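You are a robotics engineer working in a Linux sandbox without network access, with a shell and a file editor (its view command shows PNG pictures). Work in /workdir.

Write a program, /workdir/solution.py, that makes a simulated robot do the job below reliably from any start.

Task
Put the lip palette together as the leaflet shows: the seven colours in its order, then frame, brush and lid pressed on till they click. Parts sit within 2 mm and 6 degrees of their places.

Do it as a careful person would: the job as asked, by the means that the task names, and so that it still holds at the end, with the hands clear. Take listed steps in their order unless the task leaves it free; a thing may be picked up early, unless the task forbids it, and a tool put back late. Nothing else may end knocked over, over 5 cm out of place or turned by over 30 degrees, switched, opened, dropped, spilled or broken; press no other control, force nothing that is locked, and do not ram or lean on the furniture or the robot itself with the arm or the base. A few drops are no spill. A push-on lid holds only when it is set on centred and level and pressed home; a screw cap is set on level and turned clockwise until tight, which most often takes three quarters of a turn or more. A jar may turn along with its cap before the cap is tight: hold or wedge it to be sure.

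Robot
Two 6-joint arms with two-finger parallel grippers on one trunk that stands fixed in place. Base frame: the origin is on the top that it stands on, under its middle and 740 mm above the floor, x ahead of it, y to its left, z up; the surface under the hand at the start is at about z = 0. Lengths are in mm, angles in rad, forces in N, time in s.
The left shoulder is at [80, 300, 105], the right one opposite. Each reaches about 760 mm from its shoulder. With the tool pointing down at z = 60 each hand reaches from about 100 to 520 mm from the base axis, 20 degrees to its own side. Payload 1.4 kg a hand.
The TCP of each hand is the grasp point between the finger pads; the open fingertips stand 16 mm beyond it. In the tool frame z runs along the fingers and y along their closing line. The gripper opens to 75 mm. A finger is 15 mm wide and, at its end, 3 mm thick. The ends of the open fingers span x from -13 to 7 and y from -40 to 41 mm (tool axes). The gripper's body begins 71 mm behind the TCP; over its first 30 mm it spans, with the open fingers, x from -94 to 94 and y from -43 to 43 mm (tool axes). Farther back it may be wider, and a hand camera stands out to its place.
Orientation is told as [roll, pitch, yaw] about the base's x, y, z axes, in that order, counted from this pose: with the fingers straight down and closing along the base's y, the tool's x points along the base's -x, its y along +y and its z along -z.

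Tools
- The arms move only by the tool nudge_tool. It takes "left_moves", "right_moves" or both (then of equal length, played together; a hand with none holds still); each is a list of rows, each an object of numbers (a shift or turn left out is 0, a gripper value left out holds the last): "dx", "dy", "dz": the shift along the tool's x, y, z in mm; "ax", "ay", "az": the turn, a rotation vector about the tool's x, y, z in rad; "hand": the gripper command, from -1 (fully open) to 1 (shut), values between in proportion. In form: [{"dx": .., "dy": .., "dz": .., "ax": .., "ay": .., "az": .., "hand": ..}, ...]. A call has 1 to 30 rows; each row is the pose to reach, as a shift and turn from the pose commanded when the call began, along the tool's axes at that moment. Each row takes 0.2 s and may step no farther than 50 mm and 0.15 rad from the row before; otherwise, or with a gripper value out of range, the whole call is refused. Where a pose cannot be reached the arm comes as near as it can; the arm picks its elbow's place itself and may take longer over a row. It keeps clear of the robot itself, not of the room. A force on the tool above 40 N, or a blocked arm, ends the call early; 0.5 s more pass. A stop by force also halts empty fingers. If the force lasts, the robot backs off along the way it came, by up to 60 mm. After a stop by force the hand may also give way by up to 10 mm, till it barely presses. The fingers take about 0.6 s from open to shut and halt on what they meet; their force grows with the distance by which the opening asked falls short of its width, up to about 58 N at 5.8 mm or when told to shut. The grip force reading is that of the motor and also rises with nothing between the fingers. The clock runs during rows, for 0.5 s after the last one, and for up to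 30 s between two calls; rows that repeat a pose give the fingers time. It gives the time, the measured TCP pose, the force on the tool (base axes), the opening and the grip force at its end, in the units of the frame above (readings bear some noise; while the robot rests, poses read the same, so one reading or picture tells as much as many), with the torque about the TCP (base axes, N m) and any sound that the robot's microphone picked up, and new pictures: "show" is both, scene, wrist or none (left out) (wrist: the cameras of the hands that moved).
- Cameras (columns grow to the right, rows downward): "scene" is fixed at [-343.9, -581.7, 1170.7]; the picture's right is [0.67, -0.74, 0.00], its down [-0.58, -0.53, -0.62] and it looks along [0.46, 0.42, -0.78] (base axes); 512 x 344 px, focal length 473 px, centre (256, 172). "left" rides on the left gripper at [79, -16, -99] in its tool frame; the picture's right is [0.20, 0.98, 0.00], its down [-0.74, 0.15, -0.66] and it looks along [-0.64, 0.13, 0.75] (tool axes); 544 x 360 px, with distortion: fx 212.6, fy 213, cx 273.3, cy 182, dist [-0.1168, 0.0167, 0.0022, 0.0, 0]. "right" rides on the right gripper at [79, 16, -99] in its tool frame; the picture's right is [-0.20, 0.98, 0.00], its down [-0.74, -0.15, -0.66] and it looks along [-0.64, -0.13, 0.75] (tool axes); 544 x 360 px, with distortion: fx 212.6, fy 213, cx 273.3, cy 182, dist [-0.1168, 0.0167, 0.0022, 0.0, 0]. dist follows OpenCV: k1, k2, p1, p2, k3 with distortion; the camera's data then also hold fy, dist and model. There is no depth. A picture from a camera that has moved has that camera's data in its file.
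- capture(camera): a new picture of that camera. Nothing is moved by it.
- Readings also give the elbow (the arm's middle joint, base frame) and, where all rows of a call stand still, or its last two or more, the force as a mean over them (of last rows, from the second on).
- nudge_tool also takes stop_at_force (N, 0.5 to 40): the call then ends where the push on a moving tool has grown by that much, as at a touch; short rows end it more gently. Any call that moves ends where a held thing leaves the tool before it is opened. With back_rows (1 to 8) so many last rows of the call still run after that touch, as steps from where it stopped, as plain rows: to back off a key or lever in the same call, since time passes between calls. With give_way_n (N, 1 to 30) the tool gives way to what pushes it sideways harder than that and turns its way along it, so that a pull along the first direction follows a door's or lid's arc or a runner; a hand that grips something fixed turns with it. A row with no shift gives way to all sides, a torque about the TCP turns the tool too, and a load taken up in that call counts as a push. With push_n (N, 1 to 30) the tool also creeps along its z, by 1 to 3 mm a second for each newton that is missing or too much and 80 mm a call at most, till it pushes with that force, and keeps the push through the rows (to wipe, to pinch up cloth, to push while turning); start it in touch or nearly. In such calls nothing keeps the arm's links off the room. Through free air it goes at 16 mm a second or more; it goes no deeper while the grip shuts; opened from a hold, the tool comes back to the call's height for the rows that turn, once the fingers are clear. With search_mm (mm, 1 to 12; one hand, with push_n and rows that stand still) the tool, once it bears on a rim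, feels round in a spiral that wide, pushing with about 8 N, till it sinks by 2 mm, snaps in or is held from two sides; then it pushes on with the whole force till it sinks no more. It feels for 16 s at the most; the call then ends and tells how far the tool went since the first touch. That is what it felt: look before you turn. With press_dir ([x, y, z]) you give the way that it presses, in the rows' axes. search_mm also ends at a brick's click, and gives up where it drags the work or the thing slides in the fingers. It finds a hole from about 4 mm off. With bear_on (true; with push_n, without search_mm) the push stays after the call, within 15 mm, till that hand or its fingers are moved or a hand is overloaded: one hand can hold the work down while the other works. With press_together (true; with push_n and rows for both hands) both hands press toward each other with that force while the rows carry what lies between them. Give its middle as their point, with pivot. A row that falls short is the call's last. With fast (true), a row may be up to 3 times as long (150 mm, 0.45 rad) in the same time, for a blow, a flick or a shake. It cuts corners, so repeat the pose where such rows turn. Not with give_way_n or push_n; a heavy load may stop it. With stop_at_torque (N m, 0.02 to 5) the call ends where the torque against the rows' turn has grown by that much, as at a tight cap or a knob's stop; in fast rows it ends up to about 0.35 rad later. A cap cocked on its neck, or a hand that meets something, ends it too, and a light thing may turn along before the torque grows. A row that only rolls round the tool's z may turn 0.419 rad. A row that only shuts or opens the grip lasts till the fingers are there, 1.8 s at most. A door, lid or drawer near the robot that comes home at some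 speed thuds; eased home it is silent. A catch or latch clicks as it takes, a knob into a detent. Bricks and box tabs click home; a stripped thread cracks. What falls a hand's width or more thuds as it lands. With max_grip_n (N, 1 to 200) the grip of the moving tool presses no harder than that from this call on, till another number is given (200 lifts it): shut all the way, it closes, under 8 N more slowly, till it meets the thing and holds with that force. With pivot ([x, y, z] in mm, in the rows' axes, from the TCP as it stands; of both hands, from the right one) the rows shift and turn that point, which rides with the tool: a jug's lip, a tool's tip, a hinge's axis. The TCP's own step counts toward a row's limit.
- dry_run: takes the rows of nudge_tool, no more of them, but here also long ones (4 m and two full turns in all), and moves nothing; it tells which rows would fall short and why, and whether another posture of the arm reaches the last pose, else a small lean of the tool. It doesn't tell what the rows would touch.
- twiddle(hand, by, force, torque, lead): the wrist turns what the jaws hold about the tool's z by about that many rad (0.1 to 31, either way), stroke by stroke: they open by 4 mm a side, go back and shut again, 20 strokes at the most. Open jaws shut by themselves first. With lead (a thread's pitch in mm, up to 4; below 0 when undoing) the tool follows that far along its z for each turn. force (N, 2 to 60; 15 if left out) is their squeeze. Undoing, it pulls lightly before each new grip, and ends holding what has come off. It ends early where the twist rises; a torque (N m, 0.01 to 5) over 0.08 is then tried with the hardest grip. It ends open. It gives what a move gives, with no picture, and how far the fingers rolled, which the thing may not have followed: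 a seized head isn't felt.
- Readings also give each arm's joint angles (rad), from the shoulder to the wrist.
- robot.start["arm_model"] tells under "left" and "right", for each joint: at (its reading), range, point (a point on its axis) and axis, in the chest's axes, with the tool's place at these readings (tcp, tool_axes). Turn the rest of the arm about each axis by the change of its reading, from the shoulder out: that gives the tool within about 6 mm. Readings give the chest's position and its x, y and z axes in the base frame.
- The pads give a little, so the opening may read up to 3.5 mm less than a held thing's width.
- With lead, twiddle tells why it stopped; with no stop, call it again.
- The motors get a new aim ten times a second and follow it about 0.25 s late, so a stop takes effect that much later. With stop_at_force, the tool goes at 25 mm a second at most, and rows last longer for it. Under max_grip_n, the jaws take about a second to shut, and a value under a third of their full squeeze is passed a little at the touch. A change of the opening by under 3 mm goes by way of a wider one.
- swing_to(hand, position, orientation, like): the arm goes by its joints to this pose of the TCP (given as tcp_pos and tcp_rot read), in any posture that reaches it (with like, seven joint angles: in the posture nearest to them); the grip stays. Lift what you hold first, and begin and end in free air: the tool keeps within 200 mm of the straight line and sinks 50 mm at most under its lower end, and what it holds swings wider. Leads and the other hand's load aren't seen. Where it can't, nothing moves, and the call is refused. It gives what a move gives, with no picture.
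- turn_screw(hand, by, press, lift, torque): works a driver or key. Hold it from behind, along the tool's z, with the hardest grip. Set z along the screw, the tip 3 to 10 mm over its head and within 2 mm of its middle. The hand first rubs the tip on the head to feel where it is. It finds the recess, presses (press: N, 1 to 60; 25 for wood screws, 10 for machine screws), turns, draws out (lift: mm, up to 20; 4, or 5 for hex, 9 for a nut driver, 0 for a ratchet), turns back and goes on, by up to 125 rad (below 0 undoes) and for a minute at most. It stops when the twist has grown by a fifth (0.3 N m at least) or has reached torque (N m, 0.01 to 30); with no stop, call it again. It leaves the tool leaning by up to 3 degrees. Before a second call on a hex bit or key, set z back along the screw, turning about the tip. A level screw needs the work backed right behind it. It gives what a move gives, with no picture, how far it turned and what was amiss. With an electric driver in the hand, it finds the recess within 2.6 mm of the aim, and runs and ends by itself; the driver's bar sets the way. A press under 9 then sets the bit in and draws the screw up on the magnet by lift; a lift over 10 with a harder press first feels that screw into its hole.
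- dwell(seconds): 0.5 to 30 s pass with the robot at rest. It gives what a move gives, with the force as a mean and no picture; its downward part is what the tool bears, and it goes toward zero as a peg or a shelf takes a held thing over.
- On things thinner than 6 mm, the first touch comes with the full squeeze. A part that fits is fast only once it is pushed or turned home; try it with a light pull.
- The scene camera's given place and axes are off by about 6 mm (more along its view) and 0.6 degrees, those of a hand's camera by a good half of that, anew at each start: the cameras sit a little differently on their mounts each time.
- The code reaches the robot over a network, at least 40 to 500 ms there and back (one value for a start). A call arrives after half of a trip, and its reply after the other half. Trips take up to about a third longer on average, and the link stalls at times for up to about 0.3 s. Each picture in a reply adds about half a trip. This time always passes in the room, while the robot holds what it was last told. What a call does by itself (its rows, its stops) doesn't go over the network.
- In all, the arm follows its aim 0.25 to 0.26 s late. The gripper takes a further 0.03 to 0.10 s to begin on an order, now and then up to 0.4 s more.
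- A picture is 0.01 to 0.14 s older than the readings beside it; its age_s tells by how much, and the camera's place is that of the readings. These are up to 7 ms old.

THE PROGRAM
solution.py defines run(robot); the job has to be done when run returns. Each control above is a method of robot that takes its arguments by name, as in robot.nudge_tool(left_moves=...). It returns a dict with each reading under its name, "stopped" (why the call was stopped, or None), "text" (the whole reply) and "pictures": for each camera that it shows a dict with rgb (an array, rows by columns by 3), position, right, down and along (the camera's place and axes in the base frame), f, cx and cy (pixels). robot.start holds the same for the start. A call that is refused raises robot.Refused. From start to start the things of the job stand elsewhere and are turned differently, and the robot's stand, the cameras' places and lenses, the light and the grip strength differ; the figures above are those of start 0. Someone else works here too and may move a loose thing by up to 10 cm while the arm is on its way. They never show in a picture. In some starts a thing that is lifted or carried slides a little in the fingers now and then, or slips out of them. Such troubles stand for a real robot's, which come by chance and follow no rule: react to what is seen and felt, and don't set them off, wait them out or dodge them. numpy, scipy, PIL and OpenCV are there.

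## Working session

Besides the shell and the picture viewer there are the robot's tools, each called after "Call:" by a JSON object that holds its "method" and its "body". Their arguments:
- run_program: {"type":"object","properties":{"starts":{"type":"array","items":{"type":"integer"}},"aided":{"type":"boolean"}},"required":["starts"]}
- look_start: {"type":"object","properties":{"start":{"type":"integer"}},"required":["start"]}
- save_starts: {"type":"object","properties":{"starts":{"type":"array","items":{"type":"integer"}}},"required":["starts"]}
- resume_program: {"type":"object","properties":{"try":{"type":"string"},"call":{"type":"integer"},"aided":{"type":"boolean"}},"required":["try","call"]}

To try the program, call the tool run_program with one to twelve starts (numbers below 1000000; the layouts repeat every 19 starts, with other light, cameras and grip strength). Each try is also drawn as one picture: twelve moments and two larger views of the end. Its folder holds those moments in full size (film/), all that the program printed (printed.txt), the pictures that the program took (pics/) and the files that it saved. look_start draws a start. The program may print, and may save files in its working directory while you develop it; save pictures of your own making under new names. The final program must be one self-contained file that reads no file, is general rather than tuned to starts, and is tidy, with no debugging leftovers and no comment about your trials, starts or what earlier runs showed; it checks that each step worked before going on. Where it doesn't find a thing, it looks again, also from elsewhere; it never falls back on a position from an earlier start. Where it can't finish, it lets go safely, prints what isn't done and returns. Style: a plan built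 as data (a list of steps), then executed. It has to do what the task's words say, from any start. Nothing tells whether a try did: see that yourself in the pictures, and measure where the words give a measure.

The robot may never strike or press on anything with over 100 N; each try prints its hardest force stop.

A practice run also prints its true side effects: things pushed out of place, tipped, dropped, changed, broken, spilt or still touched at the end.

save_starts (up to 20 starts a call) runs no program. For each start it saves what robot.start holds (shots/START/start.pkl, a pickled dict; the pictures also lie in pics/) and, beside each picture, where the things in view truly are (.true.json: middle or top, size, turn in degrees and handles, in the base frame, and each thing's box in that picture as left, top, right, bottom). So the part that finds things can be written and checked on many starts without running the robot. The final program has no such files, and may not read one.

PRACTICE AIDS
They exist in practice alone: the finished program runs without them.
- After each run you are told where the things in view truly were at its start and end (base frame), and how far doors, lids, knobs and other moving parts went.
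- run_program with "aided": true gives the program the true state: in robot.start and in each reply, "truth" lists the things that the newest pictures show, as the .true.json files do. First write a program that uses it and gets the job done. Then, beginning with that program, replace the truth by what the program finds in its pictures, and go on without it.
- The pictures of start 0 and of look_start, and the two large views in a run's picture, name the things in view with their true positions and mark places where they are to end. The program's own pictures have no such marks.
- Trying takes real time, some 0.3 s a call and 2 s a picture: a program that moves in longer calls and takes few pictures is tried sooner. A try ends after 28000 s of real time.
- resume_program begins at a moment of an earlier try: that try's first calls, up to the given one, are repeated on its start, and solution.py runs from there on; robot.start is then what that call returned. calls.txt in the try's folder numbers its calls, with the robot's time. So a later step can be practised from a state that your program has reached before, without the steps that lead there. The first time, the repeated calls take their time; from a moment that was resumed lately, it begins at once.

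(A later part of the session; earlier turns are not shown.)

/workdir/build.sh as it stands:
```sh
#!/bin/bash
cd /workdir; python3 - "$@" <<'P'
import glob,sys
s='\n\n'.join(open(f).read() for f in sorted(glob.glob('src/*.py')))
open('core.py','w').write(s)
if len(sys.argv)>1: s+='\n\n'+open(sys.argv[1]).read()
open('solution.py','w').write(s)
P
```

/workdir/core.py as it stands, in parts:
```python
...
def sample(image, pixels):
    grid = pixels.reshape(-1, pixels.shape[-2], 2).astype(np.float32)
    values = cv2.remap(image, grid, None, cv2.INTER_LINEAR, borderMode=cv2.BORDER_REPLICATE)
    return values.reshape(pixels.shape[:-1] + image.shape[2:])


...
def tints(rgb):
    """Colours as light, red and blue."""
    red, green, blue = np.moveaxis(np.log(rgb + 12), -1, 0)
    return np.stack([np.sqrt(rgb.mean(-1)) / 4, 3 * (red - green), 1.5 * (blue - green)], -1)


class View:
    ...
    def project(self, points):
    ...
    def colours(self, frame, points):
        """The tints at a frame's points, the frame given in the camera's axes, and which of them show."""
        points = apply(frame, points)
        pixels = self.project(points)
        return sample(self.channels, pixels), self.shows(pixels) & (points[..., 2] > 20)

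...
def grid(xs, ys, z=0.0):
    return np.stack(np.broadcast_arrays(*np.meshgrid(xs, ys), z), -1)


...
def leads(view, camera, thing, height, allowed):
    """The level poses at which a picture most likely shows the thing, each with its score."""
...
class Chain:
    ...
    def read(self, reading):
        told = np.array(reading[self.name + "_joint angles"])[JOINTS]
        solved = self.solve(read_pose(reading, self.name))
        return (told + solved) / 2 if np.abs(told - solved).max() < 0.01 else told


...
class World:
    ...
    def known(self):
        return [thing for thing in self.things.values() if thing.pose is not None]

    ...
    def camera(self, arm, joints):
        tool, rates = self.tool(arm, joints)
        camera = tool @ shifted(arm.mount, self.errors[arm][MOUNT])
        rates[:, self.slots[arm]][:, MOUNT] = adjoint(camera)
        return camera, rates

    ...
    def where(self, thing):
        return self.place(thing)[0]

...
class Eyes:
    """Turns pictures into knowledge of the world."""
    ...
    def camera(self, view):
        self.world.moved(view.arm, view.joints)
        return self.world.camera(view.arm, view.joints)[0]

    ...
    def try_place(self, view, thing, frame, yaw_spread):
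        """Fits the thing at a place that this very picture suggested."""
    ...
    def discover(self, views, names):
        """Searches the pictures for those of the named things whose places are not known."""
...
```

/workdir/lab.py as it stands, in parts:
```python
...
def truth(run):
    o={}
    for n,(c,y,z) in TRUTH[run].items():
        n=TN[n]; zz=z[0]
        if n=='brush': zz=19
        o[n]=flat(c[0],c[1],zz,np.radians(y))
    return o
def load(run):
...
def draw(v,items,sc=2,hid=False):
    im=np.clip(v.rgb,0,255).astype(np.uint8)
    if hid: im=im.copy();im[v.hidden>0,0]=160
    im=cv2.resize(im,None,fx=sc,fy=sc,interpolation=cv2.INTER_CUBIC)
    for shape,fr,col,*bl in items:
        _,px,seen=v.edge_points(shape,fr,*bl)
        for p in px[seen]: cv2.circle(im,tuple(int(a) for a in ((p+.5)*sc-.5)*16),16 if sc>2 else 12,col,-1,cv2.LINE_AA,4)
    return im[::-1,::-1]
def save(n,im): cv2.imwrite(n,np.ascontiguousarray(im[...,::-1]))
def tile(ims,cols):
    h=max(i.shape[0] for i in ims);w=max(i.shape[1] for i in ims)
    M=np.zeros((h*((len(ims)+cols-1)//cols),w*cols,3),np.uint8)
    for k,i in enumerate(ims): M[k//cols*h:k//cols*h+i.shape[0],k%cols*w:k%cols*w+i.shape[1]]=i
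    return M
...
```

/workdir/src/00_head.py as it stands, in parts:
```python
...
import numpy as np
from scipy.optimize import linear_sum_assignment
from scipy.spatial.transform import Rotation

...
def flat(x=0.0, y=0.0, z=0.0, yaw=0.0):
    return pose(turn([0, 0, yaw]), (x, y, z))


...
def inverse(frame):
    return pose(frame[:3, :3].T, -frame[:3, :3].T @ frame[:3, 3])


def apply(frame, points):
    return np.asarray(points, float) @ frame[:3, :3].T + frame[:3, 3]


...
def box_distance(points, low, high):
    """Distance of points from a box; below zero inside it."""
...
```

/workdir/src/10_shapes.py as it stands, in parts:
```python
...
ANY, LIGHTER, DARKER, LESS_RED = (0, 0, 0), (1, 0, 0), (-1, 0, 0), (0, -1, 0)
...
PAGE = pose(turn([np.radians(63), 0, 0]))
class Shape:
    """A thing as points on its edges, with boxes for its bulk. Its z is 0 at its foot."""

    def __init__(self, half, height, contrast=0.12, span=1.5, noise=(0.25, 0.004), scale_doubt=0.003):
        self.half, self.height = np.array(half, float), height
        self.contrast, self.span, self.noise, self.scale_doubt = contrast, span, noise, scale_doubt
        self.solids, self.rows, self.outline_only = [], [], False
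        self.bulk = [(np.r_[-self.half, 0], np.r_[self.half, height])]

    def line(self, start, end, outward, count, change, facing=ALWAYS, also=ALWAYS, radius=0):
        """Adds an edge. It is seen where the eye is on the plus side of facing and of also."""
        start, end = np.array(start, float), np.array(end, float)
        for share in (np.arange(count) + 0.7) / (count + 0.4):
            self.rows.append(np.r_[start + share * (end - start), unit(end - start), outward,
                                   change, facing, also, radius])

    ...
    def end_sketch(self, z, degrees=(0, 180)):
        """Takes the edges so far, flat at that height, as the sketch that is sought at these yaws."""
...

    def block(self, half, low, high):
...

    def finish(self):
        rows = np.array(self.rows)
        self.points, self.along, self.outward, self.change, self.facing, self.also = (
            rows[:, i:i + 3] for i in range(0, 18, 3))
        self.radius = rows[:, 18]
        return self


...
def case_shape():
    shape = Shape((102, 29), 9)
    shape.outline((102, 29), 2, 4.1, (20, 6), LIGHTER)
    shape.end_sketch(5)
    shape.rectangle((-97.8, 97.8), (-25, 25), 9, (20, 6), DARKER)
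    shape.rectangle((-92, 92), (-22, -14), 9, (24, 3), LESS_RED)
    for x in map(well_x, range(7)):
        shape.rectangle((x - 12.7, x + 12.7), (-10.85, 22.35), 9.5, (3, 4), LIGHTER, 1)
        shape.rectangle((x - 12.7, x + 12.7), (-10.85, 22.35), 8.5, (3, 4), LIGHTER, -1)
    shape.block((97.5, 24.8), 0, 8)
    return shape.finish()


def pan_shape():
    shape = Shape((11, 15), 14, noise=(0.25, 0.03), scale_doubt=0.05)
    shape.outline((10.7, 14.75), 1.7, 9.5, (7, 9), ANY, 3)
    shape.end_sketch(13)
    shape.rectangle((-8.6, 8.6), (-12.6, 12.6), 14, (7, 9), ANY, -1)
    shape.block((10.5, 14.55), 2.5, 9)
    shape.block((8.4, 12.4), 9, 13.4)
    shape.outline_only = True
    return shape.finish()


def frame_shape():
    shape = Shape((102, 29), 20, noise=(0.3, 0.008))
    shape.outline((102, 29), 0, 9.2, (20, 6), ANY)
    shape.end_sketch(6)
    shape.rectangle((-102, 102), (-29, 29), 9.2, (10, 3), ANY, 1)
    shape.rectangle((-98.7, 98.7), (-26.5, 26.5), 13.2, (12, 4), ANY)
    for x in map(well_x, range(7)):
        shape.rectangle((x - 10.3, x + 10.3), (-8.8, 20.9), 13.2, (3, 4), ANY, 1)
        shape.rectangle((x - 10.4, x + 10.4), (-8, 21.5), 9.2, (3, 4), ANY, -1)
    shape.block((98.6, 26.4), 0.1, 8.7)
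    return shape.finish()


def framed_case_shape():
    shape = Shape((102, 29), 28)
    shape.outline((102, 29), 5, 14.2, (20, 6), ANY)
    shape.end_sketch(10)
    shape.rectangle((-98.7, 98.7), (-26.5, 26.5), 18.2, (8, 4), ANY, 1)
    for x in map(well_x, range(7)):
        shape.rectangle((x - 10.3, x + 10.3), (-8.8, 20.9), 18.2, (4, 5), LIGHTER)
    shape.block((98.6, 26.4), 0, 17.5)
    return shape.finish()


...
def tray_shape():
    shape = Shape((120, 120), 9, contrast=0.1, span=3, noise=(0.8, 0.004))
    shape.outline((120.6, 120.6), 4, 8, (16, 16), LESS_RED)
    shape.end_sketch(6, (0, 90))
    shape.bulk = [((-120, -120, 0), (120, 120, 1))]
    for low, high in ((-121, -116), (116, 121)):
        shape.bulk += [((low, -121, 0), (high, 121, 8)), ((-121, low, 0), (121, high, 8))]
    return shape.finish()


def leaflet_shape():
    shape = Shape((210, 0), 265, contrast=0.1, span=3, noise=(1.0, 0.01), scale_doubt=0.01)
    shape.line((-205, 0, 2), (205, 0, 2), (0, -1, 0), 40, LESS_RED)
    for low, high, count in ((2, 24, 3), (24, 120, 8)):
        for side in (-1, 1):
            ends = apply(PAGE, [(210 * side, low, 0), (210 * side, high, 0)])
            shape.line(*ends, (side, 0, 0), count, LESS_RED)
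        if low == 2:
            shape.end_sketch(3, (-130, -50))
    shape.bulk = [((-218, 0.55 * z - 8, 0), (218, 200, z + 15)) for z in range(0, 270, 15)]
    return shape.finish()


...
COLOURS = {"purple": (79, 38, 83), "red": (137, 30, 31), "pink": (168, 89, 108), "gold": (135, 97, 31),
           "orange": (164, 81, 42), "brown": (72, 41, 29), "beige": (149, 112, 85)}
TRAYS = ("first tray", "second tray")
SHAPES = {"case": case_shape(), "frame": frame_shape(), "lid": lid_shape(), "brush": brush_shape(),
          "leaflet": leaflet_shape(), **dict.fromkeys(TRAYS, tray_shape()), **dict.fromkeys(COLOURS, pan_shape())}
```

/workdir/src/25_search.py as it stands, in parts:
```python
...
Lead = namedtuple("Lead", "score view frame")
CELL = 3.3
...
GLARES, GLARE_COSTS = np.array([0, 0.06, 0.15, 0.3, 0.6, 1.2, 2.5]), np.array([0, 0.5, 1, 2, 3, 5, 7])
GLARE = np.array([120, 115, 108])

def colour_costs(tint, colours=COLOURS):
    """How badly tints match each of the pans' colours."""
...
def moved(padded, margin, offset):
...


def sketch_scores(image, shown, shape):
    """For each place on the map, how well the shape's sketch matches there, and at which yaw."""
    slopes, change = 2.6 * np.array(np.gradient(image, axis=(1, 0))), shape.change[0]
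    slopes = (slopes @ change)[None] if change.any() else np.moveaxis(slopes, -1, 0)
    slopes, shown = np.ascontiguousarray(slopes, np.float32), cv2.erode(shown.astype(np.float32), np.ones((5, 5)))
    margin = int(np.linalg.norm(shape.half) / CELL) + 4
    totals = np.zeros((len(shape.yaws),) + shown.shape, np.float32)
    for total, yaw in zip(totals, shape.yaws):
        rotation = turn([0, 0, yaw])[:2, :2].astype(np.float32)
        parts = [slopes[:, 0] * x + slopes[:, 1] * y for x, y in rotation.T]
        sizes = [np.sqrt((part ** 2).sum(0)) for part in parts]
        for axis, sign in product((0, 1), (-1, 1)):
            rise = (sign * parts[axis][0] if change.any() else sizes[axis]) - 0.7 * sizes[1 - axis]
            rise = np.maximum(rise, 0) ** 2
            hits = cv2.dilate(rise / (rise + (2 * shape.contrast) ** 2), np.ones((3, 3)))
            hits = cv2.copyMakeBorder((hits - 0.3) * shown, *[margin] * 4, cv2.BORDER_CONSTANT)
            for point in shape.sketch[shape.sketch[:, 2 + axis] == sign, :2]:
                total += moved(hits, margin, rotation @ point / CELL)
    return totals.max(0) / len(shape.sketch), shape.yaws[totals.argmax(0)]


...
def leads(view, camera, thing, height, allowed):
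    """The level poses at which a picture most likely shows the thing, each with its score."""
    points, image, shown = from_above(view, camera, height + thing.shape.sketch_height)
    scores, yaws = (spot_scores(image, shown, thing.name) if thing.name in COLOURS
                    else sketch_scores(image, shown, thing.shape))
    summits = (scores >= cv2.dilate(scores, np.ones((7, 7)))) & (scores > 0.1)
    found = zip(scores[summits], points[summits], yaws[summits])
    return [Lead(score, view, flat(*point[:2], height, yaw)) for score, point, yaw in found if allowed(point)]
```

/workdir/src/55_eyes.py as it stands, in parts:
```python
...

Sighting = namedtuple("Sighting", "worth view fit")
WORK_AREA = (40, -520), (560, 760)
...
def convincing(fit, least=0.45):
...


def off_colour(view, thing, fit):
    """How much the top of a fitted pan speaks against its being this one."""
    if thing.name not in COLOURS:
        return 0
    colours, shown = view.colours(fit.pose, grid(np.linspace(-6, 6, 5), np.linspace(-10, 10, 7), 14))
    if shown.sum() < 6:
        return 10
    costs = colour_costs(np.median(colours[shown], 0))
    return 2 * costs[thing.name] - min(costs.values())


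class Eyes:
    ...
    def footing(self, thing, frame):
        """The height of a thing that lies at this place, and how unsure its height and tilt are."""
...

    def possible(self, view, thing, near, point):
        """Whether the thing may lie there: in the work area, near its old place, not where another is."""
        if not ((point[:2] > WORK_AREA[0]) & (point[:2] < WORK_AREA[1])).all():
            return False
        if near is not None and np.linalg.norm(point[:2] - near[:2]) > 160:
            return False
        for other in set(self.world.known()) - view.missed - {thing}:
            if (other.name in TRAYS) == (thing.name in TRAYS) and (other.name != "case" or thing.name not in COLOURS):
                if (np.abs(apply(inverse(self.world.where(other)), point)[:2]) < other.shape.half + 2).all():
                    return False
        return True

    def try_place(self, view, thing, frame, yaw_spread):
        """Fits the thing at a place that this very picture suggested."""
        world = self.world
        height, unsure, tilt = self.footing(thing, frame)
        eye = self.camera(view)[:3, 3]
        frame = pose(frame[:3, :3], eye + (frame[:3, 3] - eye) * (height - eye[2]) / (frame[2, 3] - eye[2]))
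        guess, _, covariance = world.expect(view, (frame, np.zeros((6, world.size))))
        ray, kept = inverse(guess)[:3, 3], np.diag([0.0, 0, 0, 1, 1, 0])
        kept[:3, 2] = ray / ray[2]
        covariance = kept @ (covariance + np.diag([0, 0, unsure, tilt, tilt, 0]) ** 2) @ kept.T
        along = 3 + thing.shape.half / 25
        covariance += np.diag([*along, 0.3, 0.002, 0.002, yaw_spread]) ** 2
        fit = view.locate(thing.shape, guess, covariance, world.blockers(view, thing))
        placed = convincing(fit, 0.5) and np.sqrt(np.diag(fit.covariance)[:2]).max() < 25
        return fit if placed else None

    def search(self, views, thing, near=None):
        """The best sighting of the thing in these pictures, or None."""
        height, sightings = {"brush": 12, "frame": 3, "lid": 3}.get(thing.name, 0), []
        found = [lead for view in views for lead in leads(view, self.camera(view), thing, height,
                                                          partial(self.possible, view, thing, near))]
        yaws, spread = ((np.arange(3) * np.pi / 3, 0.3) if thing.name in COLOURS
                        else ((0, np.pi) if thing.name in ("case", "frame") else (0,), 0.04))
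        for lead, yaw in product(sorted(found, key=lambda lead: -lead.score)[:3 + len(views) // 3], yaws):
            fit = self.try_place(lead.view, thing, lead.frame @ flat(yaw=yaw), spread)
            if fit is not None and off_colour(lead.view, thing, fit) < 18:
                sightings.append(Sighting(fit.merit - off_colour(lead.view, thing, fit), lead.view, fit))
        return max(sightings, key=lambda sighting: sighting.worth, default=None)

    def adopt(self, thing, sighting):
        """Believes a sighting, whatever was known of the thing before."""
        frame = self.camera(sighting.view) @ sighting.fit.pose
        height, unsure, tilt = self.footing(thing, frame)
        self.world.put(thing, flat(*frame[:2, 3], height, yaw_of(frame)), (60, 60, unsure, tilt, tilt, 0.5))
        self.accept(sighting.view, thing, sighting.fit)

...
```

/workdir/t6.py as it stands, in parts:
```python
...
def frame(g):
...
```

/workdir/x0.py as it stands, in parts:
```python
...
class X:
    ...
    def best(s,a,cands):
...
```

View /workdir/tmp/a.png

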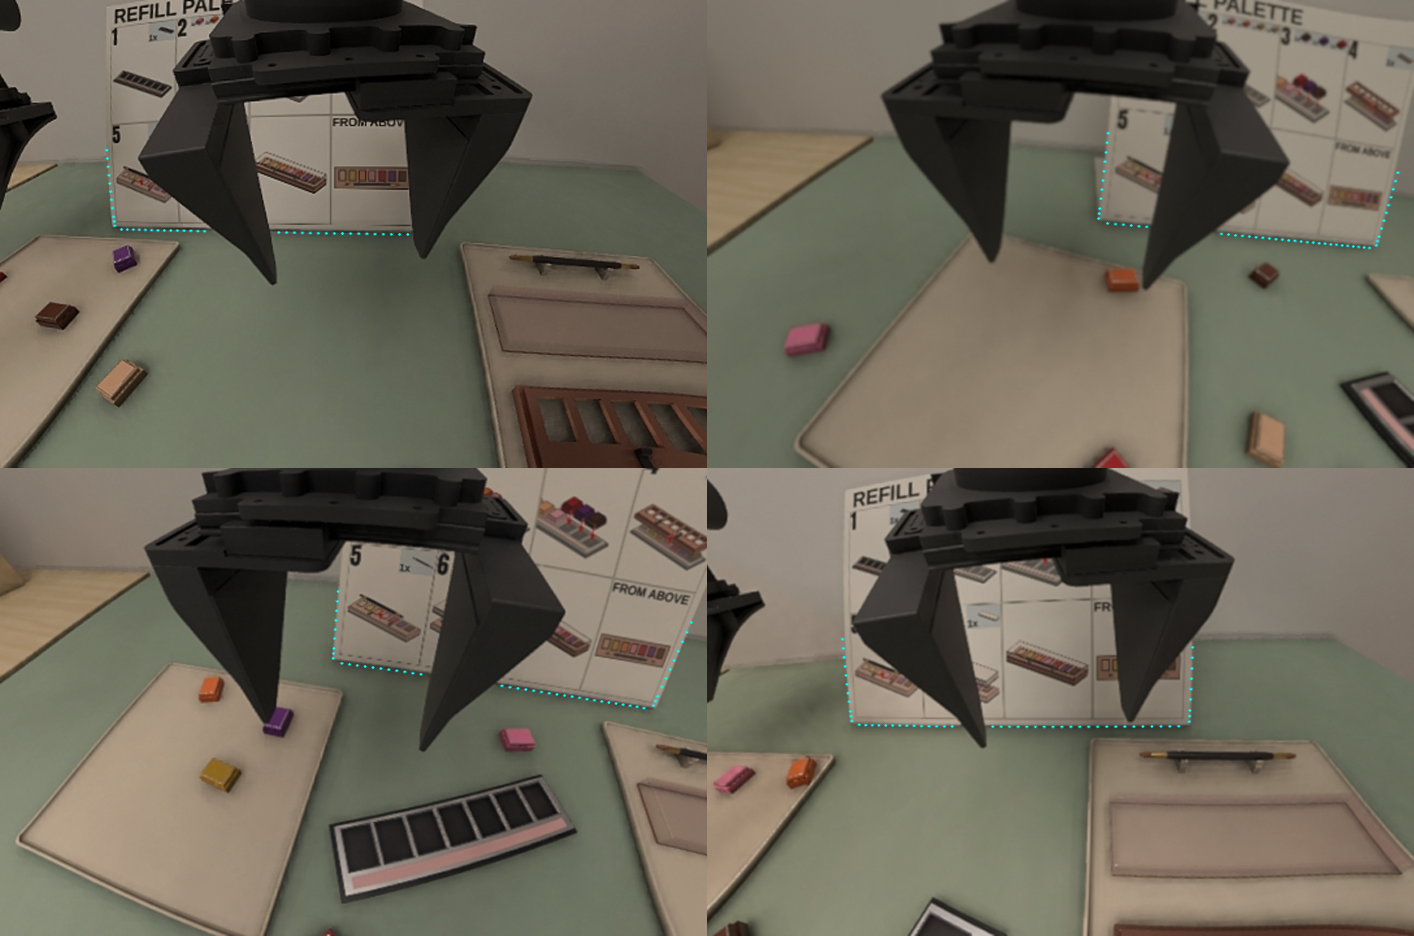

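```bash
cd /workdir && python3 - <<'E'
s=open('src/10_shapes.py').read()
s=s.replace('Shape((210, 0), 265, contrast=0.1,','Shape((210, 0), 265, contrast=0.04,').replace('Shape((120, 120), 9, contrast=0.1,','Shape((120, 120), 9, contrast=0.07,')
open('src/10_shapes.py','w').write(s)
s=open('src/25_search.py').read()
a=s.index('    found = zip(')
s=s[:a]+'''    frames = [flat(*point[:2], height, yaw) for point, yaw in zip(points[summits], yaws[summits])]
    return [Lead(score, view, frame) for score, frame in zip(scores[summits], frames) if allowed(frame)]
'''
open('src/25_search.py','w').write(s)
s=open('src/55_eyes.py').read()
a=s.index('    def possible(');b=s.index('    def try_place')
s=s[:a]+'''    def possible(self, view, thing, near, frame):
        """Whether the thing may lie there: in the work area, near its old place, not where another is."""
        point = frame[:2, 3]
        if (point < WORK_AREA[0]).any() or (point > WORK_AREA[1]).any():
            return False
        if near is not None and np.linalg.norm(point - near[:2]) > 160:
            return False
        for other in set(self.world.known()) - view.missed - {thing}:
            on_tray = (other.name in TRAYS) != (thing.name in TRAYS) and thing.name != "leaflet"
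            on_case = other.name == "case" and thing.shape.half[1] < 20 and near is not None
            relative = inverse(frame) @ self.world.where(other)
            if not on_tray and not on_case and (thing.shape.covers(relative) or other.shape.covers(inverse(relative))):
                return False
        return True

'''+s[b:]
s=s.replace("    return 2 * costs[thing.name] - min(costs.values())","    return costs[thing.name] + 3 * (costs[thing.name] - min(costs.values()))")
open('src/55_eyes.py','w').write(s)
s=open('src/10_shapes.py').read()
s=s.replace('''    def finish(self):''','''    def covers(self, frame):
        """Whether the origin of a frame, given in the shape's axes, lies over its foot."""
        low, high = self.bulk[0]
        return box_distance(frame[:2, 3], low[:2], high[:2]) < 2

    def finish(self):''')
open('src/10_shapes.py','w').write(s)
E
./build.sh; export OMP_NUM_THREADS=1 OPENBLAS_NUM_THREADS=1; (python3 v4.py "slice(0,5)" & python3 v4.py "slice(5,11)"; wait) | sed -E 's/ [a-z]+:[0-4]\/-?[01]\/-?[01]\b//g'
```

```text
start4 40s brus:2/-0/-3
start13 41s brus:2/-0/-2 leaf:NONE
start9 39s
start16 43s leaf:NONE
start0 38s lid:15/0/0 leaf:NONE
start17 38s brus:1/1/-2
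start1 37s
start3 36s leaf:NONE
start12 36s brus:14/0/-7 leaf:NONE
start6 35s brus:1/-0/-2 leaf:NONE purp:3/-3/-2
start7 30s gold:NONE
```

```bash
cd /workdir && cat > v6.py <<'E'
from lab import *
import sys
ims=[]
for run,n in eval(sys.argv[1]):
    W,V=pickle.load(open('tmp/sv_%s.pkl'%run,'rb'));E=Eyes(W);tr=truth('runs/'+run);T=tr[n]@(flat(0,-96) if n=='leaflet' else np.eye(4));t=W.things[n];t.shape=SHAPES[n];t.pose=None
    found=sorted([l for v in V for l in leads(v,E.camera(v),t,{'brush':12,'lid':3,'frame':3}.get(n,0),partial(E.possible,v,t,None))],key=lambda l:-l.score)[:7]
    print(run,n,T[:3,3])
    for k,l in enumerate(found):
        box=[];o=l.view.locate;l.view.locate=lambda *a:box.append(o(*a)) or box[-1]
        ok=E.try_place(l.view,t,l.frame,.04);del l.view.locate;f=box[-1]
        print('  ',l.view.i,'%.2f'%l.score,(inverse(T)@l.frame)[:2,3].round(),f and ('q%.2f n%d m%.0f'%(f.quality,f.count,f.merit),(inverse(T)@E.camera(l.view)@f.pose)[:3,3].round().tolist(),np.sqrt(np.diag(f.covariance))[:3].round(1).tolist()),ok is not None)
        if k==0 and f: ims.append(draw(l.view,[(t.shape,f.pose,(0,255,255))],1.3))
save('tmp/a.png',tile(ims,2))
E
python3 v6.py "[('007_start0','leaflet'),('007_start16','leaflet'),('007_start0','lid'),('007_start12','brush')]"
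```

```text
007_start0 leaflet [499.015  37.325   0.   ]
   3 0.36 [78.  1.] ('q0.83 n29 m15', [78.0, 2.0, -0.0], [100.0, 74.6, 66.7]) False
   3 0.36 [42.  2.] ('q0.83 n29 m15', [42.0, 2.0, -0.0], [100.0, 74.6, 66.7]) False
   3 0.36 [118.   0.] ('q0.72 n34 m14', [116.0, 2.0, 0.0], [77.7, 69.7, 62.2]) False
   3 0.36 [108.   0.] ('q0.83 n29 m15', [108.0, 2.0, -0.0], [100.0, 74.6, 66.7]) False
   16 0.36 [-5.  0.] ('q0.81 n30 m15', [-1.0, 1.0, -0.0], [6.7, 72.2, 69.0]) False
   15 0.34 [14.  0.] ('q0.81 n28 m14', [14.0, 2.0, -0.0], [100.0, 75.9, 65.3]) False
   15 0.34 [56.  3.] ('q0.80 n28 m14', [57.0, 3.0, -0.0], [100.0, 75.9, 65.3]) False
007_start16 leaflet [522.015 132.325   0.   ]
   11 0.38 [50. -0.] ('q0.82 n31 m16', [50.0, 3.0, 0.0], [100.0, 77.5, 63.3]) False
   11 0.38 [50.  3.] ('q0.82 n31 m16', [50.0, 3.0, 0.0], [100.0, 77.5, 63.3]) False
   11 0.38 [40. -0.] ('q0.82 n31 m16', [40.0, 3.0, 0.0], [100.0, 77.5, 63.3]) False
   11 0.38 [40.  3.] ('q0.82 n31 m16', [40.0, 3.0, 0.0], [100.0, 77.5, 63.3]) False
   11 0.38 [-52.   2.] ('q0.65 n42 m14', [-47.0, 4.0, 1.0], [84.0, 71.9, 58.7]) False
   11 0.38 [-52.   5.] ('q0.65 n42 m15', [-47.0, 4.0, 1.0], [84.0, 71.9, 58.7]) False
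   11 0.38 [-32.   1.] ('q0.75 n34 m15', [-33.0, 4.0, 0.0], [85.6, 71.9, 58.6]) False
007_start0 lid [ 364. -327.    5.]
   0 0.53 [-1.  0.] ('q0.69 n68 m27', [-1.0, -1.0, 1.0], [0.7, 0.6, 1.1]) True
   1 0.42 [1. 0.] ('q0.70 n65 m26', [-2.0, -0.0, 1.0], [0.8, 0.9, 1.4]) True
   5 0.36 [  15. -295.] ('q0.49 n48 m8', [20.0, -300.0, -8.0], [12.6, 6.6, 8.2]) False
   2 0.33 [-16.  -1.] ('q0.74 n61 m26', [-18.0, -1.0, -0.0], [1.8, 2.3, 2.8]) True
   5 0.33 [1. 2.] ('q0.70 n59 m24', [1.0, -1.0, 1.0], [0.7, 1.7, 2.6]) True
   17 0.32 [-603. -360.] ('q0.47 n45 m7', [-612.0, -366.0, -5.0], [9.5, 5.1, 6.3]) False
   5 0.31 [14.  0.] ('q0.68 n60 m23', [17.0, -1.0, 1.0], [0.7, 2.3, 3.7]) True
007_start12 brush [ 440. -282.   19.]
   2 0.57 [8. 6.] ('q0.81 n60 m30', [3.0, -1.0, -1.0], [7.3, 10.0, 8.9]) True
   11 0.54 [-261. -157.] ('q0.57 n57 m12', [-288.0, -159.0, 9.0], [4.9, 14.3, 14.5]) True
   11 0.54 [-274. -158.] ('q0.54 n58 m13', [-280.0, -158.0, 0.0], [4.2, 15.2, 15.4]) True
   1 0.51 [1. 4.] ('q0.83 n49 m26', [-1.0, 0.0, -2.0], [1.5, 3.6, 4.4]) True
   9 0.51 [-254. -136.] ('q0.64 n44 m13', [-270.0, -141.0, 6.0], [6.9, 4.1, 8.8]) True
   0 0.51 [-190.  -67.] ('q0.53 n50 m11', [-192.0, -64.0, -7.0], [1.8, 4.7, 5.1]) True
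   1 0.50 [-196.  -78.] ('q0.57 n60 m16', [-194.0, -73.0, -5.0], [1.8, 7.0, 8.2]) True
```

View /workdir/tmp/a.png

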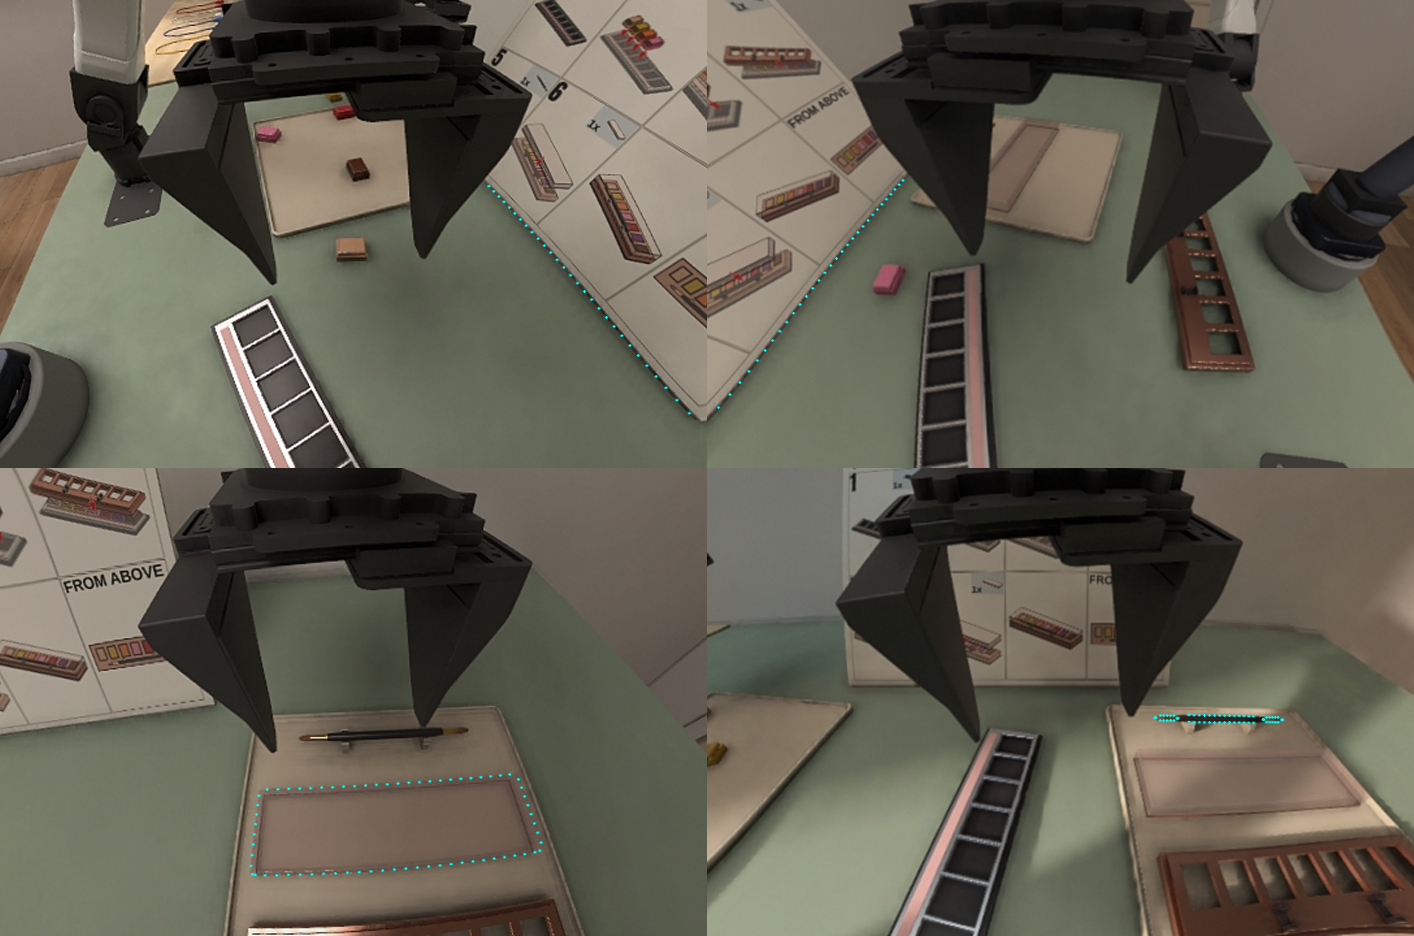

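```bash
cd /workdir && python3 - <<'E'
s=open('src/25_search.py').read()
s=s.replace('''            hits = cv2.copyMakeBorder((hits - 0.3) * shown, *[margin] * 4, cv2.BORDER_CONSTANT)
            for point in shape.sketch[shape.sketch[:, 2 + axis] == sign, :2]:
                total += moved(hits, margin, rotation @ point / CELL)
    return totals.max(0) / len(shape.sketch), shape.yaws[totals.argmax(0)]
''','''            side = shape.sketch[shape.sketch[:, 2 + axis] == sign, :2]
            hits = (hits - 0.3) * shown * (0.2, 0.3)[axis] / max(len(side), 1)
            hits = cv2.copyMakeBorder(hits, *[margin] * 4, cv2.BORDER_CONSTANT)
            for point in side:
                total += moved(hits, margin, rotation @ point / CELL)
    return totals.max(0), shape.yaws[totals.argmax(0)]
''')
s=s.replace('''    return [Lead(score, view, frame) for score, frame in zip(scores[summits], frames) if allowed(frame)]
''','''    found = [Lead(score, view, frame) for score, frame in zip(scores[summits], frames) if allowed(frame)]
    return sorted(found, key=lambda lead: -lead.score)[:3]
''')
s=s.replace('(scores >= cv2.dilate(scores, np.ones((7, 7)))) & (scores > 0.1)','(scores >= cv2.dilate(scores, np.ones((7, 7)))) & (scores > 0.08)')
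open('src/25_search.py','w').write(s)
s=open('src/55_eyes.py').read()
s=s.replace('"worth view fit"','"worth view fit frame"')
s=s.replace('''                sightings.append(Sighting(fit.merit - off_colour(lead.view, thing, fit), lead.view, fit))
        return max(sightings, key=lambda sighting: sighting.worth, default=None)
''','''                sightings.append(Sighting(fit.merit - off_colour(lead.view, thing, fit), lead.view, fit,
                                          self.camera(lead.view) @ fit.pose))

        def backing(one):
            alike = [other for other in sightings if np.linalg.norm((other.frame - one.frame)[:2, 3]) < 9]
            views = {other.view: max(other.worth, 0) for other in sorted(alike, key=lambda other: other.worth)}
            return one.worth + sum(worth for view, worth in views.items() if view is not one.view) / 2

        return max(sightings, key=backing, default=None)
''')
s=s.replace("        frame = self.camera(sighting.view) @ sighting.fit.pose\n        height, unsure, tilt = self.footing(thing, frame)\n","        frame = self.camera(sighting.view) @ sighting.fit.pose\n        height, unsure, tilt = self.footing(thing, frame)\n")
open('src/55_eyes.py','w').write(s)
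E
./build.sh; export OMP_NUM_THREADS=1 OPENBLAS_NUM_THREADS=1; (python3 v4.py "slice(0,5)" & python3 v4.py "slice(5,11)"; wait) | sed -E 's/ [a-z]+:[0-4]\/-?[01]\/-?[01]\b//g'
```

```text
start13 34s brus:2/-0/-2 leaf:NONE
start4 35s brus:2/-0/-3
start16 29s
start9 28s
start17 32s brus:2/1/-2
start0 34s leaf:NONE
start3 37s beig:2/-2/0
start1 35s
start6 37s brus:1/-0/-2 purp:3/-3/-2
start12 38s leaf:NONE
start7 30s gold:NONE
```

```bash
cd /workdir && python3 - <<'E'
s=open('src/25_search.py').read()
s=s.replace('''    found = [Lead(score, view, frame) for score, frame in zip(scores[summits], frames) if allowed(frame)]
    return sorted(found, key=lambda lead: -lead.score)[:3]
''','''    best = [i for i in np.argsort(-scores[summits]) if allowed(frames[i])][:3]
    return [Lead(scores[summits][i] * 0.7 ** rank, view, frames[i]) for rank, i in enumerate(best)]
''')
open('src/25_search.py','w').write(s)
s=open('src/10_shapes.py').read()
s=s.replace('''        self.bulk = [(np.r_[-self.half, 0]''','''        self.mistakes, self.yaw_doubt = [flat()], 0.04
        self.bulk = [(np.r_[-self.half, 0]''')
s=s.replace('''    """A thing as points on its edges, with boxes for its bulk. Its z is 0 at its foot."""
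''','''    """A thing as points on its edges, with boxes for its bulk. Its z is 0 at its foot.

    Its mistakes are the steps by which a match of its sketch may be off.
    """
''')
s=s.replace('''    shape.block((97.5, 24.8), 0, 8)
''','''    shape.block((97.5, 24.8), 0, 8)
    shape.mistakes.append(flat(yaw=np.pi))
''')
s=s.replace('''    shape.block((98.6, 26.4), 0.1, 8.7)
''','''    shape.block((98.6, 26.4), 0.1, 8.7)
    shape.mistakes.append(flat(yaw=np.pi))
''')
s=s.replace('''    shape.block((98.6, 26.4), 0, 17.5)
''','''    shape.block((98.6, 26.4), 0, 17.5)
    shape.mistakes.append(flat(yaw=np.pi))
''')
s=s.replace('''    shape.outline_only = True
''','''    shape.outline_only = True
    shape.mistakes, shape.yaw_doubt = [flat(yaw=third * np.pi / 3) for third in range(3)], 0.3
''')
a=s.index('    for low, high, count in ((2, 24');b=s.index('    shape.bulk = [((-218')
s=s[:a]+'''    shape.end_sketch(2, (-130, -50))
    for side in (-1, 1):
        shape.line(*apply(PAGE, [(210 * side, 2, 0), (210 * side, 110, 0)]), (side, 0, 0), 12, LESS_RED)
    shape.mistakes = [flat(x) for x in range(-160, 161, 40)]
'''+s[b:]
open('src/10_shapes.py','w').write(s)
s=open('src/55_eyes.py').read()
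a=s.index('        yaws, spread = (');b=s.index('            if fit is not None and off_colour(lead')
s=s[:a]+'''        found.sort(key=lambda lead: -lead.score)
        for lead, mistake in product(found[:3 + len(views) // 3], thing.shape.mistakes):
            fit = self.try_place(lead.view, thing, lead.frame @ mistake)
'''+s[b:]
s=s.replace('def try_place(self, view, thing, frame, yaw_spread)','def try_place(self, view, thing, frame)').replace('0.002, yaw_spread]','0.002, thing.shape.yaw_doubt]')
s=s.replace('''        placed = convincing(fit, 0.5) and np.sqrt(np.diag(fit.covariance)[:2]).max() < 25
        return fit if placed else None
''','''        if not convincing(fit, 0.5):
            return None
        level = np.linalg.inv(np.linalg.inv(fit.covariance)[np.ix_((0, 1, 5), (0, 1, 5))])
        return fit if np.diag(level)[:2].max() < 3.0 ** 2 else None
''')
open('src/55_eyes.py','w').write(s)
E
sed -i 's/l.frame,.04)/l.frame)/' v6.py
./build.sh; export OMP_NUM_THREADS=1 OPENBLAS_NUM_THREADS=1; (python3 v4.py "slice(0,5)" & python3 v4.py "slice(5,11)"; wait) | sed -E 's/ [a-z]+:[0-4]\/-?[01]\/-?[01]\b//g'
```

```text
start4 31s brus:2/-0/-3
start13 32s brus:2/0/-2
start9 34s brow:1/-2/-0
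start16 34s
start0 36s
start17 35s brus:2/1/-2
start1 33s
start3 34s beig:2/-2/0
start6 28s brus:1/-0/-2 purp:2/-3/-0
start12 31s
start7 31s gold:NONE
```

```bash
cd /workdir
cat > v7.py <<'E'
from lab import *
import glob
ims=[]
for f in sorted(glob.glob('tmp/sv_*.pkl')):
    W,V=pickle.load(open(f,'rb'));E=Eyes(W);best=[]
    P=grid(np.arange(85,220,.4),np.arange(105,35,-.4))
    for v in V:
        F=inverse(E.camera(v))@W.where(W.things['leaflet'])@PAGE;c,ok=v.colours(F,P);d=np.linalg.norm(apply(F,(150,70,0)))
        core=ok[50:125,50:285].mean();best.append((core-d/2000,v.i,sample(v.rgb,v.project(apply(F,P)))*ok[...,None],d))
    for _,i,im,d in sorted(best,key=lambda b:-b[0])[:2]:
        im=np.clip(im*1.4,0,255).astype(np.uint8);cv2.putText(im,f[11:-4]+' %d d%d'%(i,d),(3,12),0,.4,(255,255,0));ims.append(im)
save('tmp/a.png',tile(ims,4))
E
python3 v7.py
```

```text
(no output)
```

View /workdir/tmp/a.png

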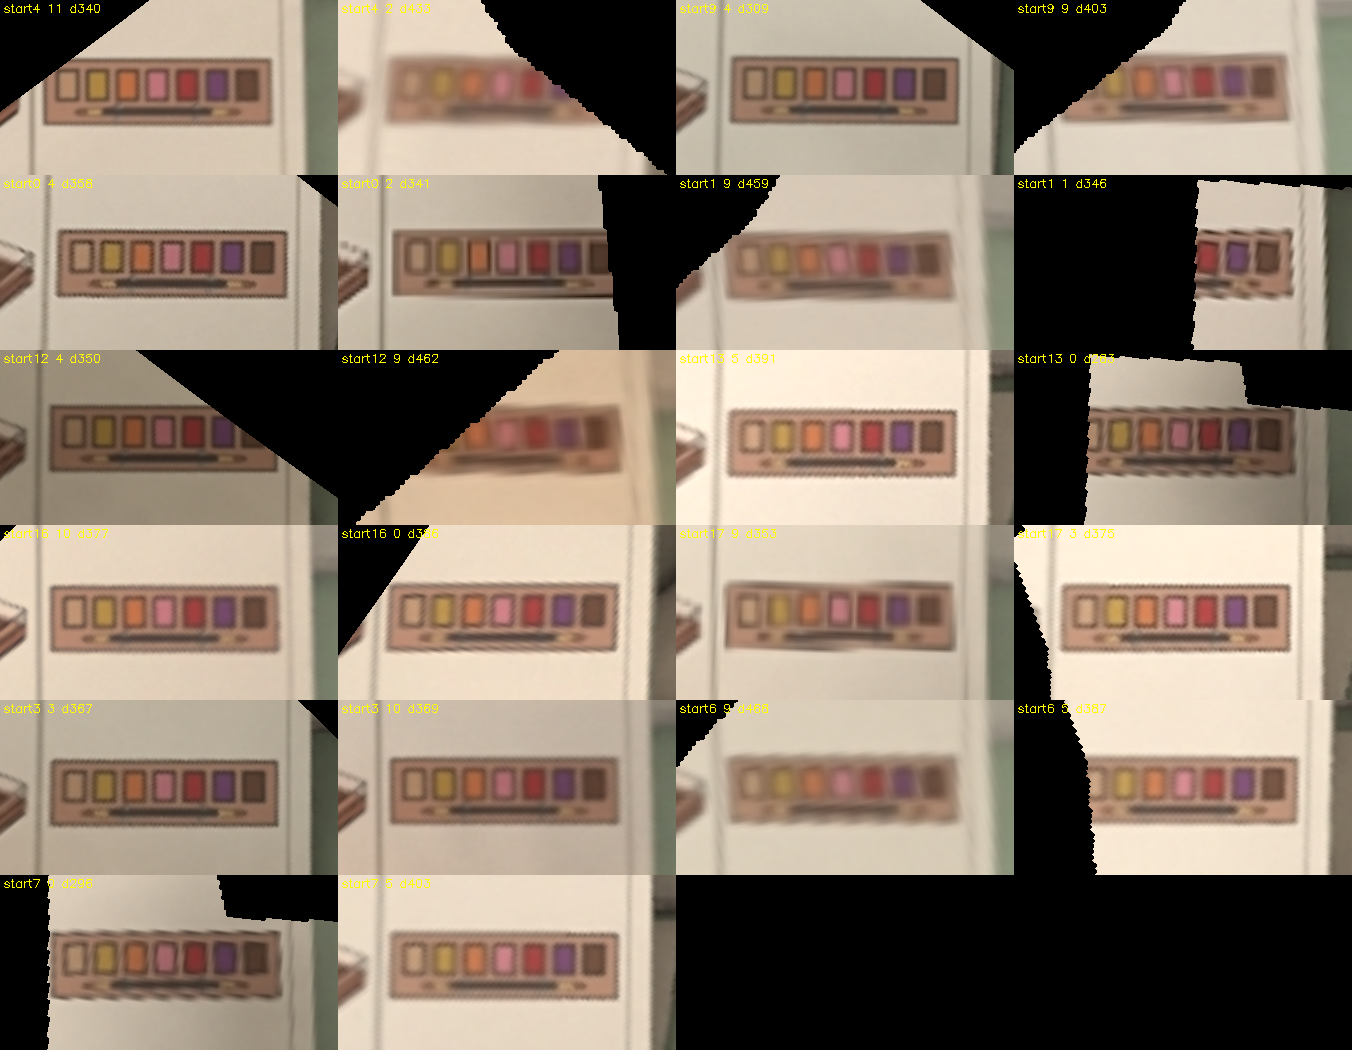

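```bash
cd /workdir && python3 - <<'E'
s=open('src/25_search.py').read()
s+='''

def read_order(view, page):
    """The colours from left to right in the page's drawing from above, or None if not legible."""
    points = grid(np.arange(80, 216), np.arange(40, 101))
    shown = view.colours(page, points)[1]
    rgb = sample(view.rgb, view.project(apply(page, points)))
    light = np.log(rgb.mean(2) + 12)
    inked = cv2.blur(light, (101, 37)) - cv2.blur(light, (91, 27))
    inked[cv2.erode(shown.astype(np.uint8), np.ones((31, 95)), borderValue=0) == 0] = 0
    row, column = np.unravel_index(inked.argmax(), inked.shape)
    if inked[row, column] < 0.08:
        return None
    paper = np.median(rgb[[max(row - 16, 0), min(row + 16, 60)], column - 40:column + 41], (0, 1))
    cells = [rgb[row:row + 6, x - 1:x + 2].mean((0, 1)) for x in np.rint(column + 12.07 * np.arange(-3, 4)).astype(int)]
    costs = np.array(list(colour_costs(tints(np.array(cells) * PAPER / paper)).values())).T
    order = costs.argmin(1)
    legible = len(set(order)) == len(COLOURS) and costs.min(1).max() < 20
    return [list(COLOURS)[index] for index in order] if legible else None
'''
s=s.replace('GLARE = np.array([120, 115, 108])','GLARE, PAPER = np.array([120, 115, 108]), np.array([190, 182, 160])')
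open('src/25_search.py','w').write(s)
E
./build.sh; cat > v8.py <<'E'
from lab import *
import glob,core
o=core.colour_costs;box=[]
def spy(t,*a):
    r=o(t,*a);box.append((t,r));return r
core.colour_costs=spy;A=[]
for f in sorted(glob.glob('tmp/sv_*.pkl')):
    W,V=pickle.load(open(f,'rb'));E=Eyes(W);out=[]
    for v in V:
        F=inverse(E.camera(v))@W.where(W.things['leaflet'])@PAGE;box.clear();r=read_order(v,F)
        if box:
            t,c=box[0];out.append((v.i,''.join(x[:2] for x in r) if r else None,int(np.min(list(c.values()),0).max())))
            if r: A.append(t)
    print(f,out)
print(np.median(A,0));print(np.array([tints(np.array(COLOURS[c],float)) for c in 'beige gold orange pink red purple brown'.split()]))
E
python3 v8.py
```

```text
tmp/sv_006_start4.pkl [(11, None, 15)]
tmp/sv_006_start9.pkl [(4, 'begoorpirepubr', 7)]
tmp/sv_007_start0.pkl [(2, None, 10), (4, 'begoorpirepubr', 6)]
tmp/sv_007_start1.pkl [(9, None, 14)]
tmp/sv_007_start12.pkl []
tmp/sv_007_start13.pkl [(0, None, 10), (5, None, 7), (9, None, 8)]
tmp/sv_007_start16.pkl [(0, None, 10), (1, None, 8), (2, None, 8), (3, None, 8), (4, 'begoorpirepubr', 8), (8, 'begoorpirepubr', 7), (10, 'begoorpirepubr', 5)]
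tmp/sv_007_start17.pkl [(1, None, 15), (3, 'begoorpirepubr', 7), (9, None, 7), (11, 'begoorpirepubr', 7)]
tmp/sv_007_start3.pkl [(0, None, 9), (1, None, 7), (3, 'begoorpirepubr', 6), (4, None, 7), (8, None, 7), (10, None, 7)]
tmp/sv_007_start6.pkl [(5, None, 10), (9, None, 8)]
tmp/sv_007_start7.pkl [(0, None, 7), (1, None, 6), (5, 'begoorpirepubr', 7), (9, None, 11)]
[[ 2.828  0.56  -0.357]
 [ 2.645  0.57  -0.836]
 [ 2.614  1.284 -0.564]
 [ 2.803  1.158  0.006]
 [ 2.26   2.222 -0.081]
 [ 2.299  1.04   0.406]
 [ 2.092  0.787 -0.321]]
[[ 2.685  0.783 -0.368]
 [ 2.341  0.897 -1.395]
 [ 2.445  1.914 -0.815]
 [ 2.758  1.734  0.259]
 [ 2.031  3.799  0.035]
 [ 2.041  1.797  0.963]
 [ 1.72   1.382 -0.385]]
```

```bash
cd /workdir && python3 - <<'E'
s=open('src/25_search.py').read()
a=s.index('    paper = np.median');
s=s[:a]+'''    columns = np.rint(column + 12.07 * np.arange(-3, 4)).astype(int)
    printed = tints(np.array([rgb[row:row + 6, x - 1:x + 2].mean((0, 1)) for x in columns]))
    printed, real = ((colours - colours.mean(0)) / colours.std(0)
                     for colours in (printed, tints(np.array(list(COLOURS.values())))))
    costs = ((printed[:, None] - real) ** 2).sum(2)
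    order = costs.argmin(1)
    legible = len(set(order)) == len(COLOURS) and costs.min(1).max() < 0.7
    return [list(COLOURS)[index] for index in order] if legible else None
'''
s=s.replace('GLARE, PAPER = np.array([120, 115, 108]), np.array([190, 182, 160])','GLARE = np.array([120, 115, 108])')
s=s.replace('''    shown = view.colours(page, points)[1]
    rgb = sample(view.rgb, view.project(apply(page, points)))
    light = np.log(rgb.mean(2) + 12)
''','''    image, shown = view.colours(page, points)
    light = np.log(image[..., 0] + 0.1)
''').replace('inked[row, column] < 0.08','inked[row, column] < 0.04').replace('tints(np.array([rgb[row:row + 6, x - 1:x + 2].mean((0, 1)) for x in columns]))','np.array([image[row:row + 6, x - 1:x + 2].mean((0, 1)) for x in columns])')
open('src/25_search.py','w').write(s)
s=open('src/00_head.py').read()
s=s.replace('from scipy.optimize import linear_sum_assignment\n','')
open('src/00_head.py','w').write(s)
E
./build.sh; cat > v8.py <<'E'
from lab import *
import glob,core,inspect
src=inspect.getsource(read_order).replace("    return [list","    box.append(costs.min(1).max())\n    return [list");box=[];exec(src)
for f in sorted(glob.glob('tmp/sv_*.pkl')):
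    W,V=pickle.load(open(f,'rb'));E=Eyes(W);out=[]
    for v in V:
        F=inverse(E.camera(v))@W.where(W.things['leaflet'])@PAGE;box.clear();r=read_order(v,F)
        if box: out.append((v.i,''.join(x[:1] for x in r) if r else None,round(float(box[0]),2)))
    print(f,out)
E
python3 v8.py
```

```text
tmp/sv_006_start4.pkl [(11, None, 2.0)]
tmp/sv_006_start9.pkl [(4, 'bgoprpb', 0.16)]
tmp/sv_007_start0.pkl [(2, None, 1.01), (4, 'bgoprpb', 0.15)]
tmp/sv_007_start1.pkl [(9, None, 1.01)]
tmp/sv_007_start12.pkl []
tmp/sv_007_start13.pkl [(0, 'goprpbb', 0.47), (5, 'bgoprpb', 0.15), (9, 'bgoprpb', 0.19)]
tmp/sv_007_start16.pkl [(0, 'bgoprpb', 0.21), (1, None, 0.63), (2, 'goprpbb', 0.3), (3, None, 1.17), (4, 'bgoprpb', 0.17), (8, 'bgoprpb', 0.13), (10, 'bgoprpb', 0.16)]
tmp/sv_007_start17.pkl [(1, 'goprpbb', 0.28), (3, 'bgoprpb', 0.16), (9, 'bgoprpb', 0.19), (11, 'bgoprpb', 0.19)]
tmp/sv_007_start3.pkl [(0, None, 0.87), (1, 'bgoprpb', 0.16), (3, 'bgoprpb', 0.15), (4, 'bgoprpb', 0.16), (8, 'bgoprpb', 0.1), (10, 'bgoprpb', 0.13)]
tmp/sv_007_start6.pkl [(5, None, 0.82), (9, 'bgoprpb', 0.19)]
tmp/sv_007_start7.pkl [(0, 'bgoprpb', 0.35), (1, 'bgoprpb', 0.33), (5, 'bgoprpb', 0.14), (9, 'bgoprpb', 0.21)]
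```

```bash
cd /workdir && python3 - <<'E'
s=open('src/25_search.py').read()
a=s.index('    light = np.log(image');b=s.index('    columns = np.rint')
s=s[:a]+'''    light, sides = np.log(image[..., 0] + 0.1), []
    for size, outward, distance in (((3, 21), (1, 0), 45.7), ((81, 3), (0, 1), 13.2)):
        strips = cv2.copyMakeBorder(cv2.blur(light, size), *[50] * 4, cv2.BORDER_REPLICATE)
        for way in (np.array(outward), -np.array(outward)):
            sides.append(moved(strips, 50, way * (distance + 2)) - moved(strips, 50, way * (distance - 2)))
    inked = np.min(sides, 0) * cv2.erode(shown.astype(np.uint8), np.ones((33, 99)), borderValue=0)
    row, column = np.unravel_index(inked.argmax(), inked.shape)
    if inked[row, column] < 0.06:
        return None
'''+s[b:]
s=s.replace('costs.min(1).max() < 0.7','costs.min(1).max() < 0.5')
open('src/25_search.py','w').write(s)
E
./build.sh; sed -i 's/box.append(costs.min(1).max())/box.extend([costs.min(1).max(),inked.max()])/; s/round(float(box\[0\]),2))/round(float(box[0]),2),round(float(box[1]),2))/' v8.py; python3 v8.py
```

```text
tmp/sv_006_start4.pkl []
tmp/sv_006_start9.pkl [(4, 'bgoprpb', 0.16, 0.18)]
tmp/sv_007_start0.pkl [(4, 'bgoprpb', 0.15, 0.19)]
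tmp/sv_007_start1.pkl []
tmp/sv_007_start12.pkl []
tmp/sv_007_start13.pkl [(5, 'bgoprpb', 0.15, 0.17), (9, 'bgoprpb', 0.19, 0.19)]
tmp/sv_007_start16.pkl [(4, 'bgoprpb', 0.17, 0.15), (8, 'bgoprpb', 0.12, 0.16), (10, 'bgoprpb', 0.17, 0.18)]
tmp/sv_007_start17.pkl [(3, 'bgoprpb', 0.16, 0.17), (9, 'bgoprpb', 0.2, 0.15), (11, 'bgoprpb', 0.19, 0.18)]
tmp/sv_007_start3.pkl [(1, 'bgoprpb', 0.15, 0.17), (3, 'bgoprpb', 0.15, 0.19), (4, 'bgoprpb', 0.17, 0.15), (8, 'bgoprpb', 0.12, 0.16), (10, 'bgoprpb', 0.13, 0.18)]
tmp/sv_007_start6.pkl [(9, 'bgoprpb', 0.2, 0.12)]
tmp/sv_007_start7.pkl [(5, 'bgoprpb', 0.14, 0.16), (9, 'bgoprpb', 0.24, 0.09)]
```

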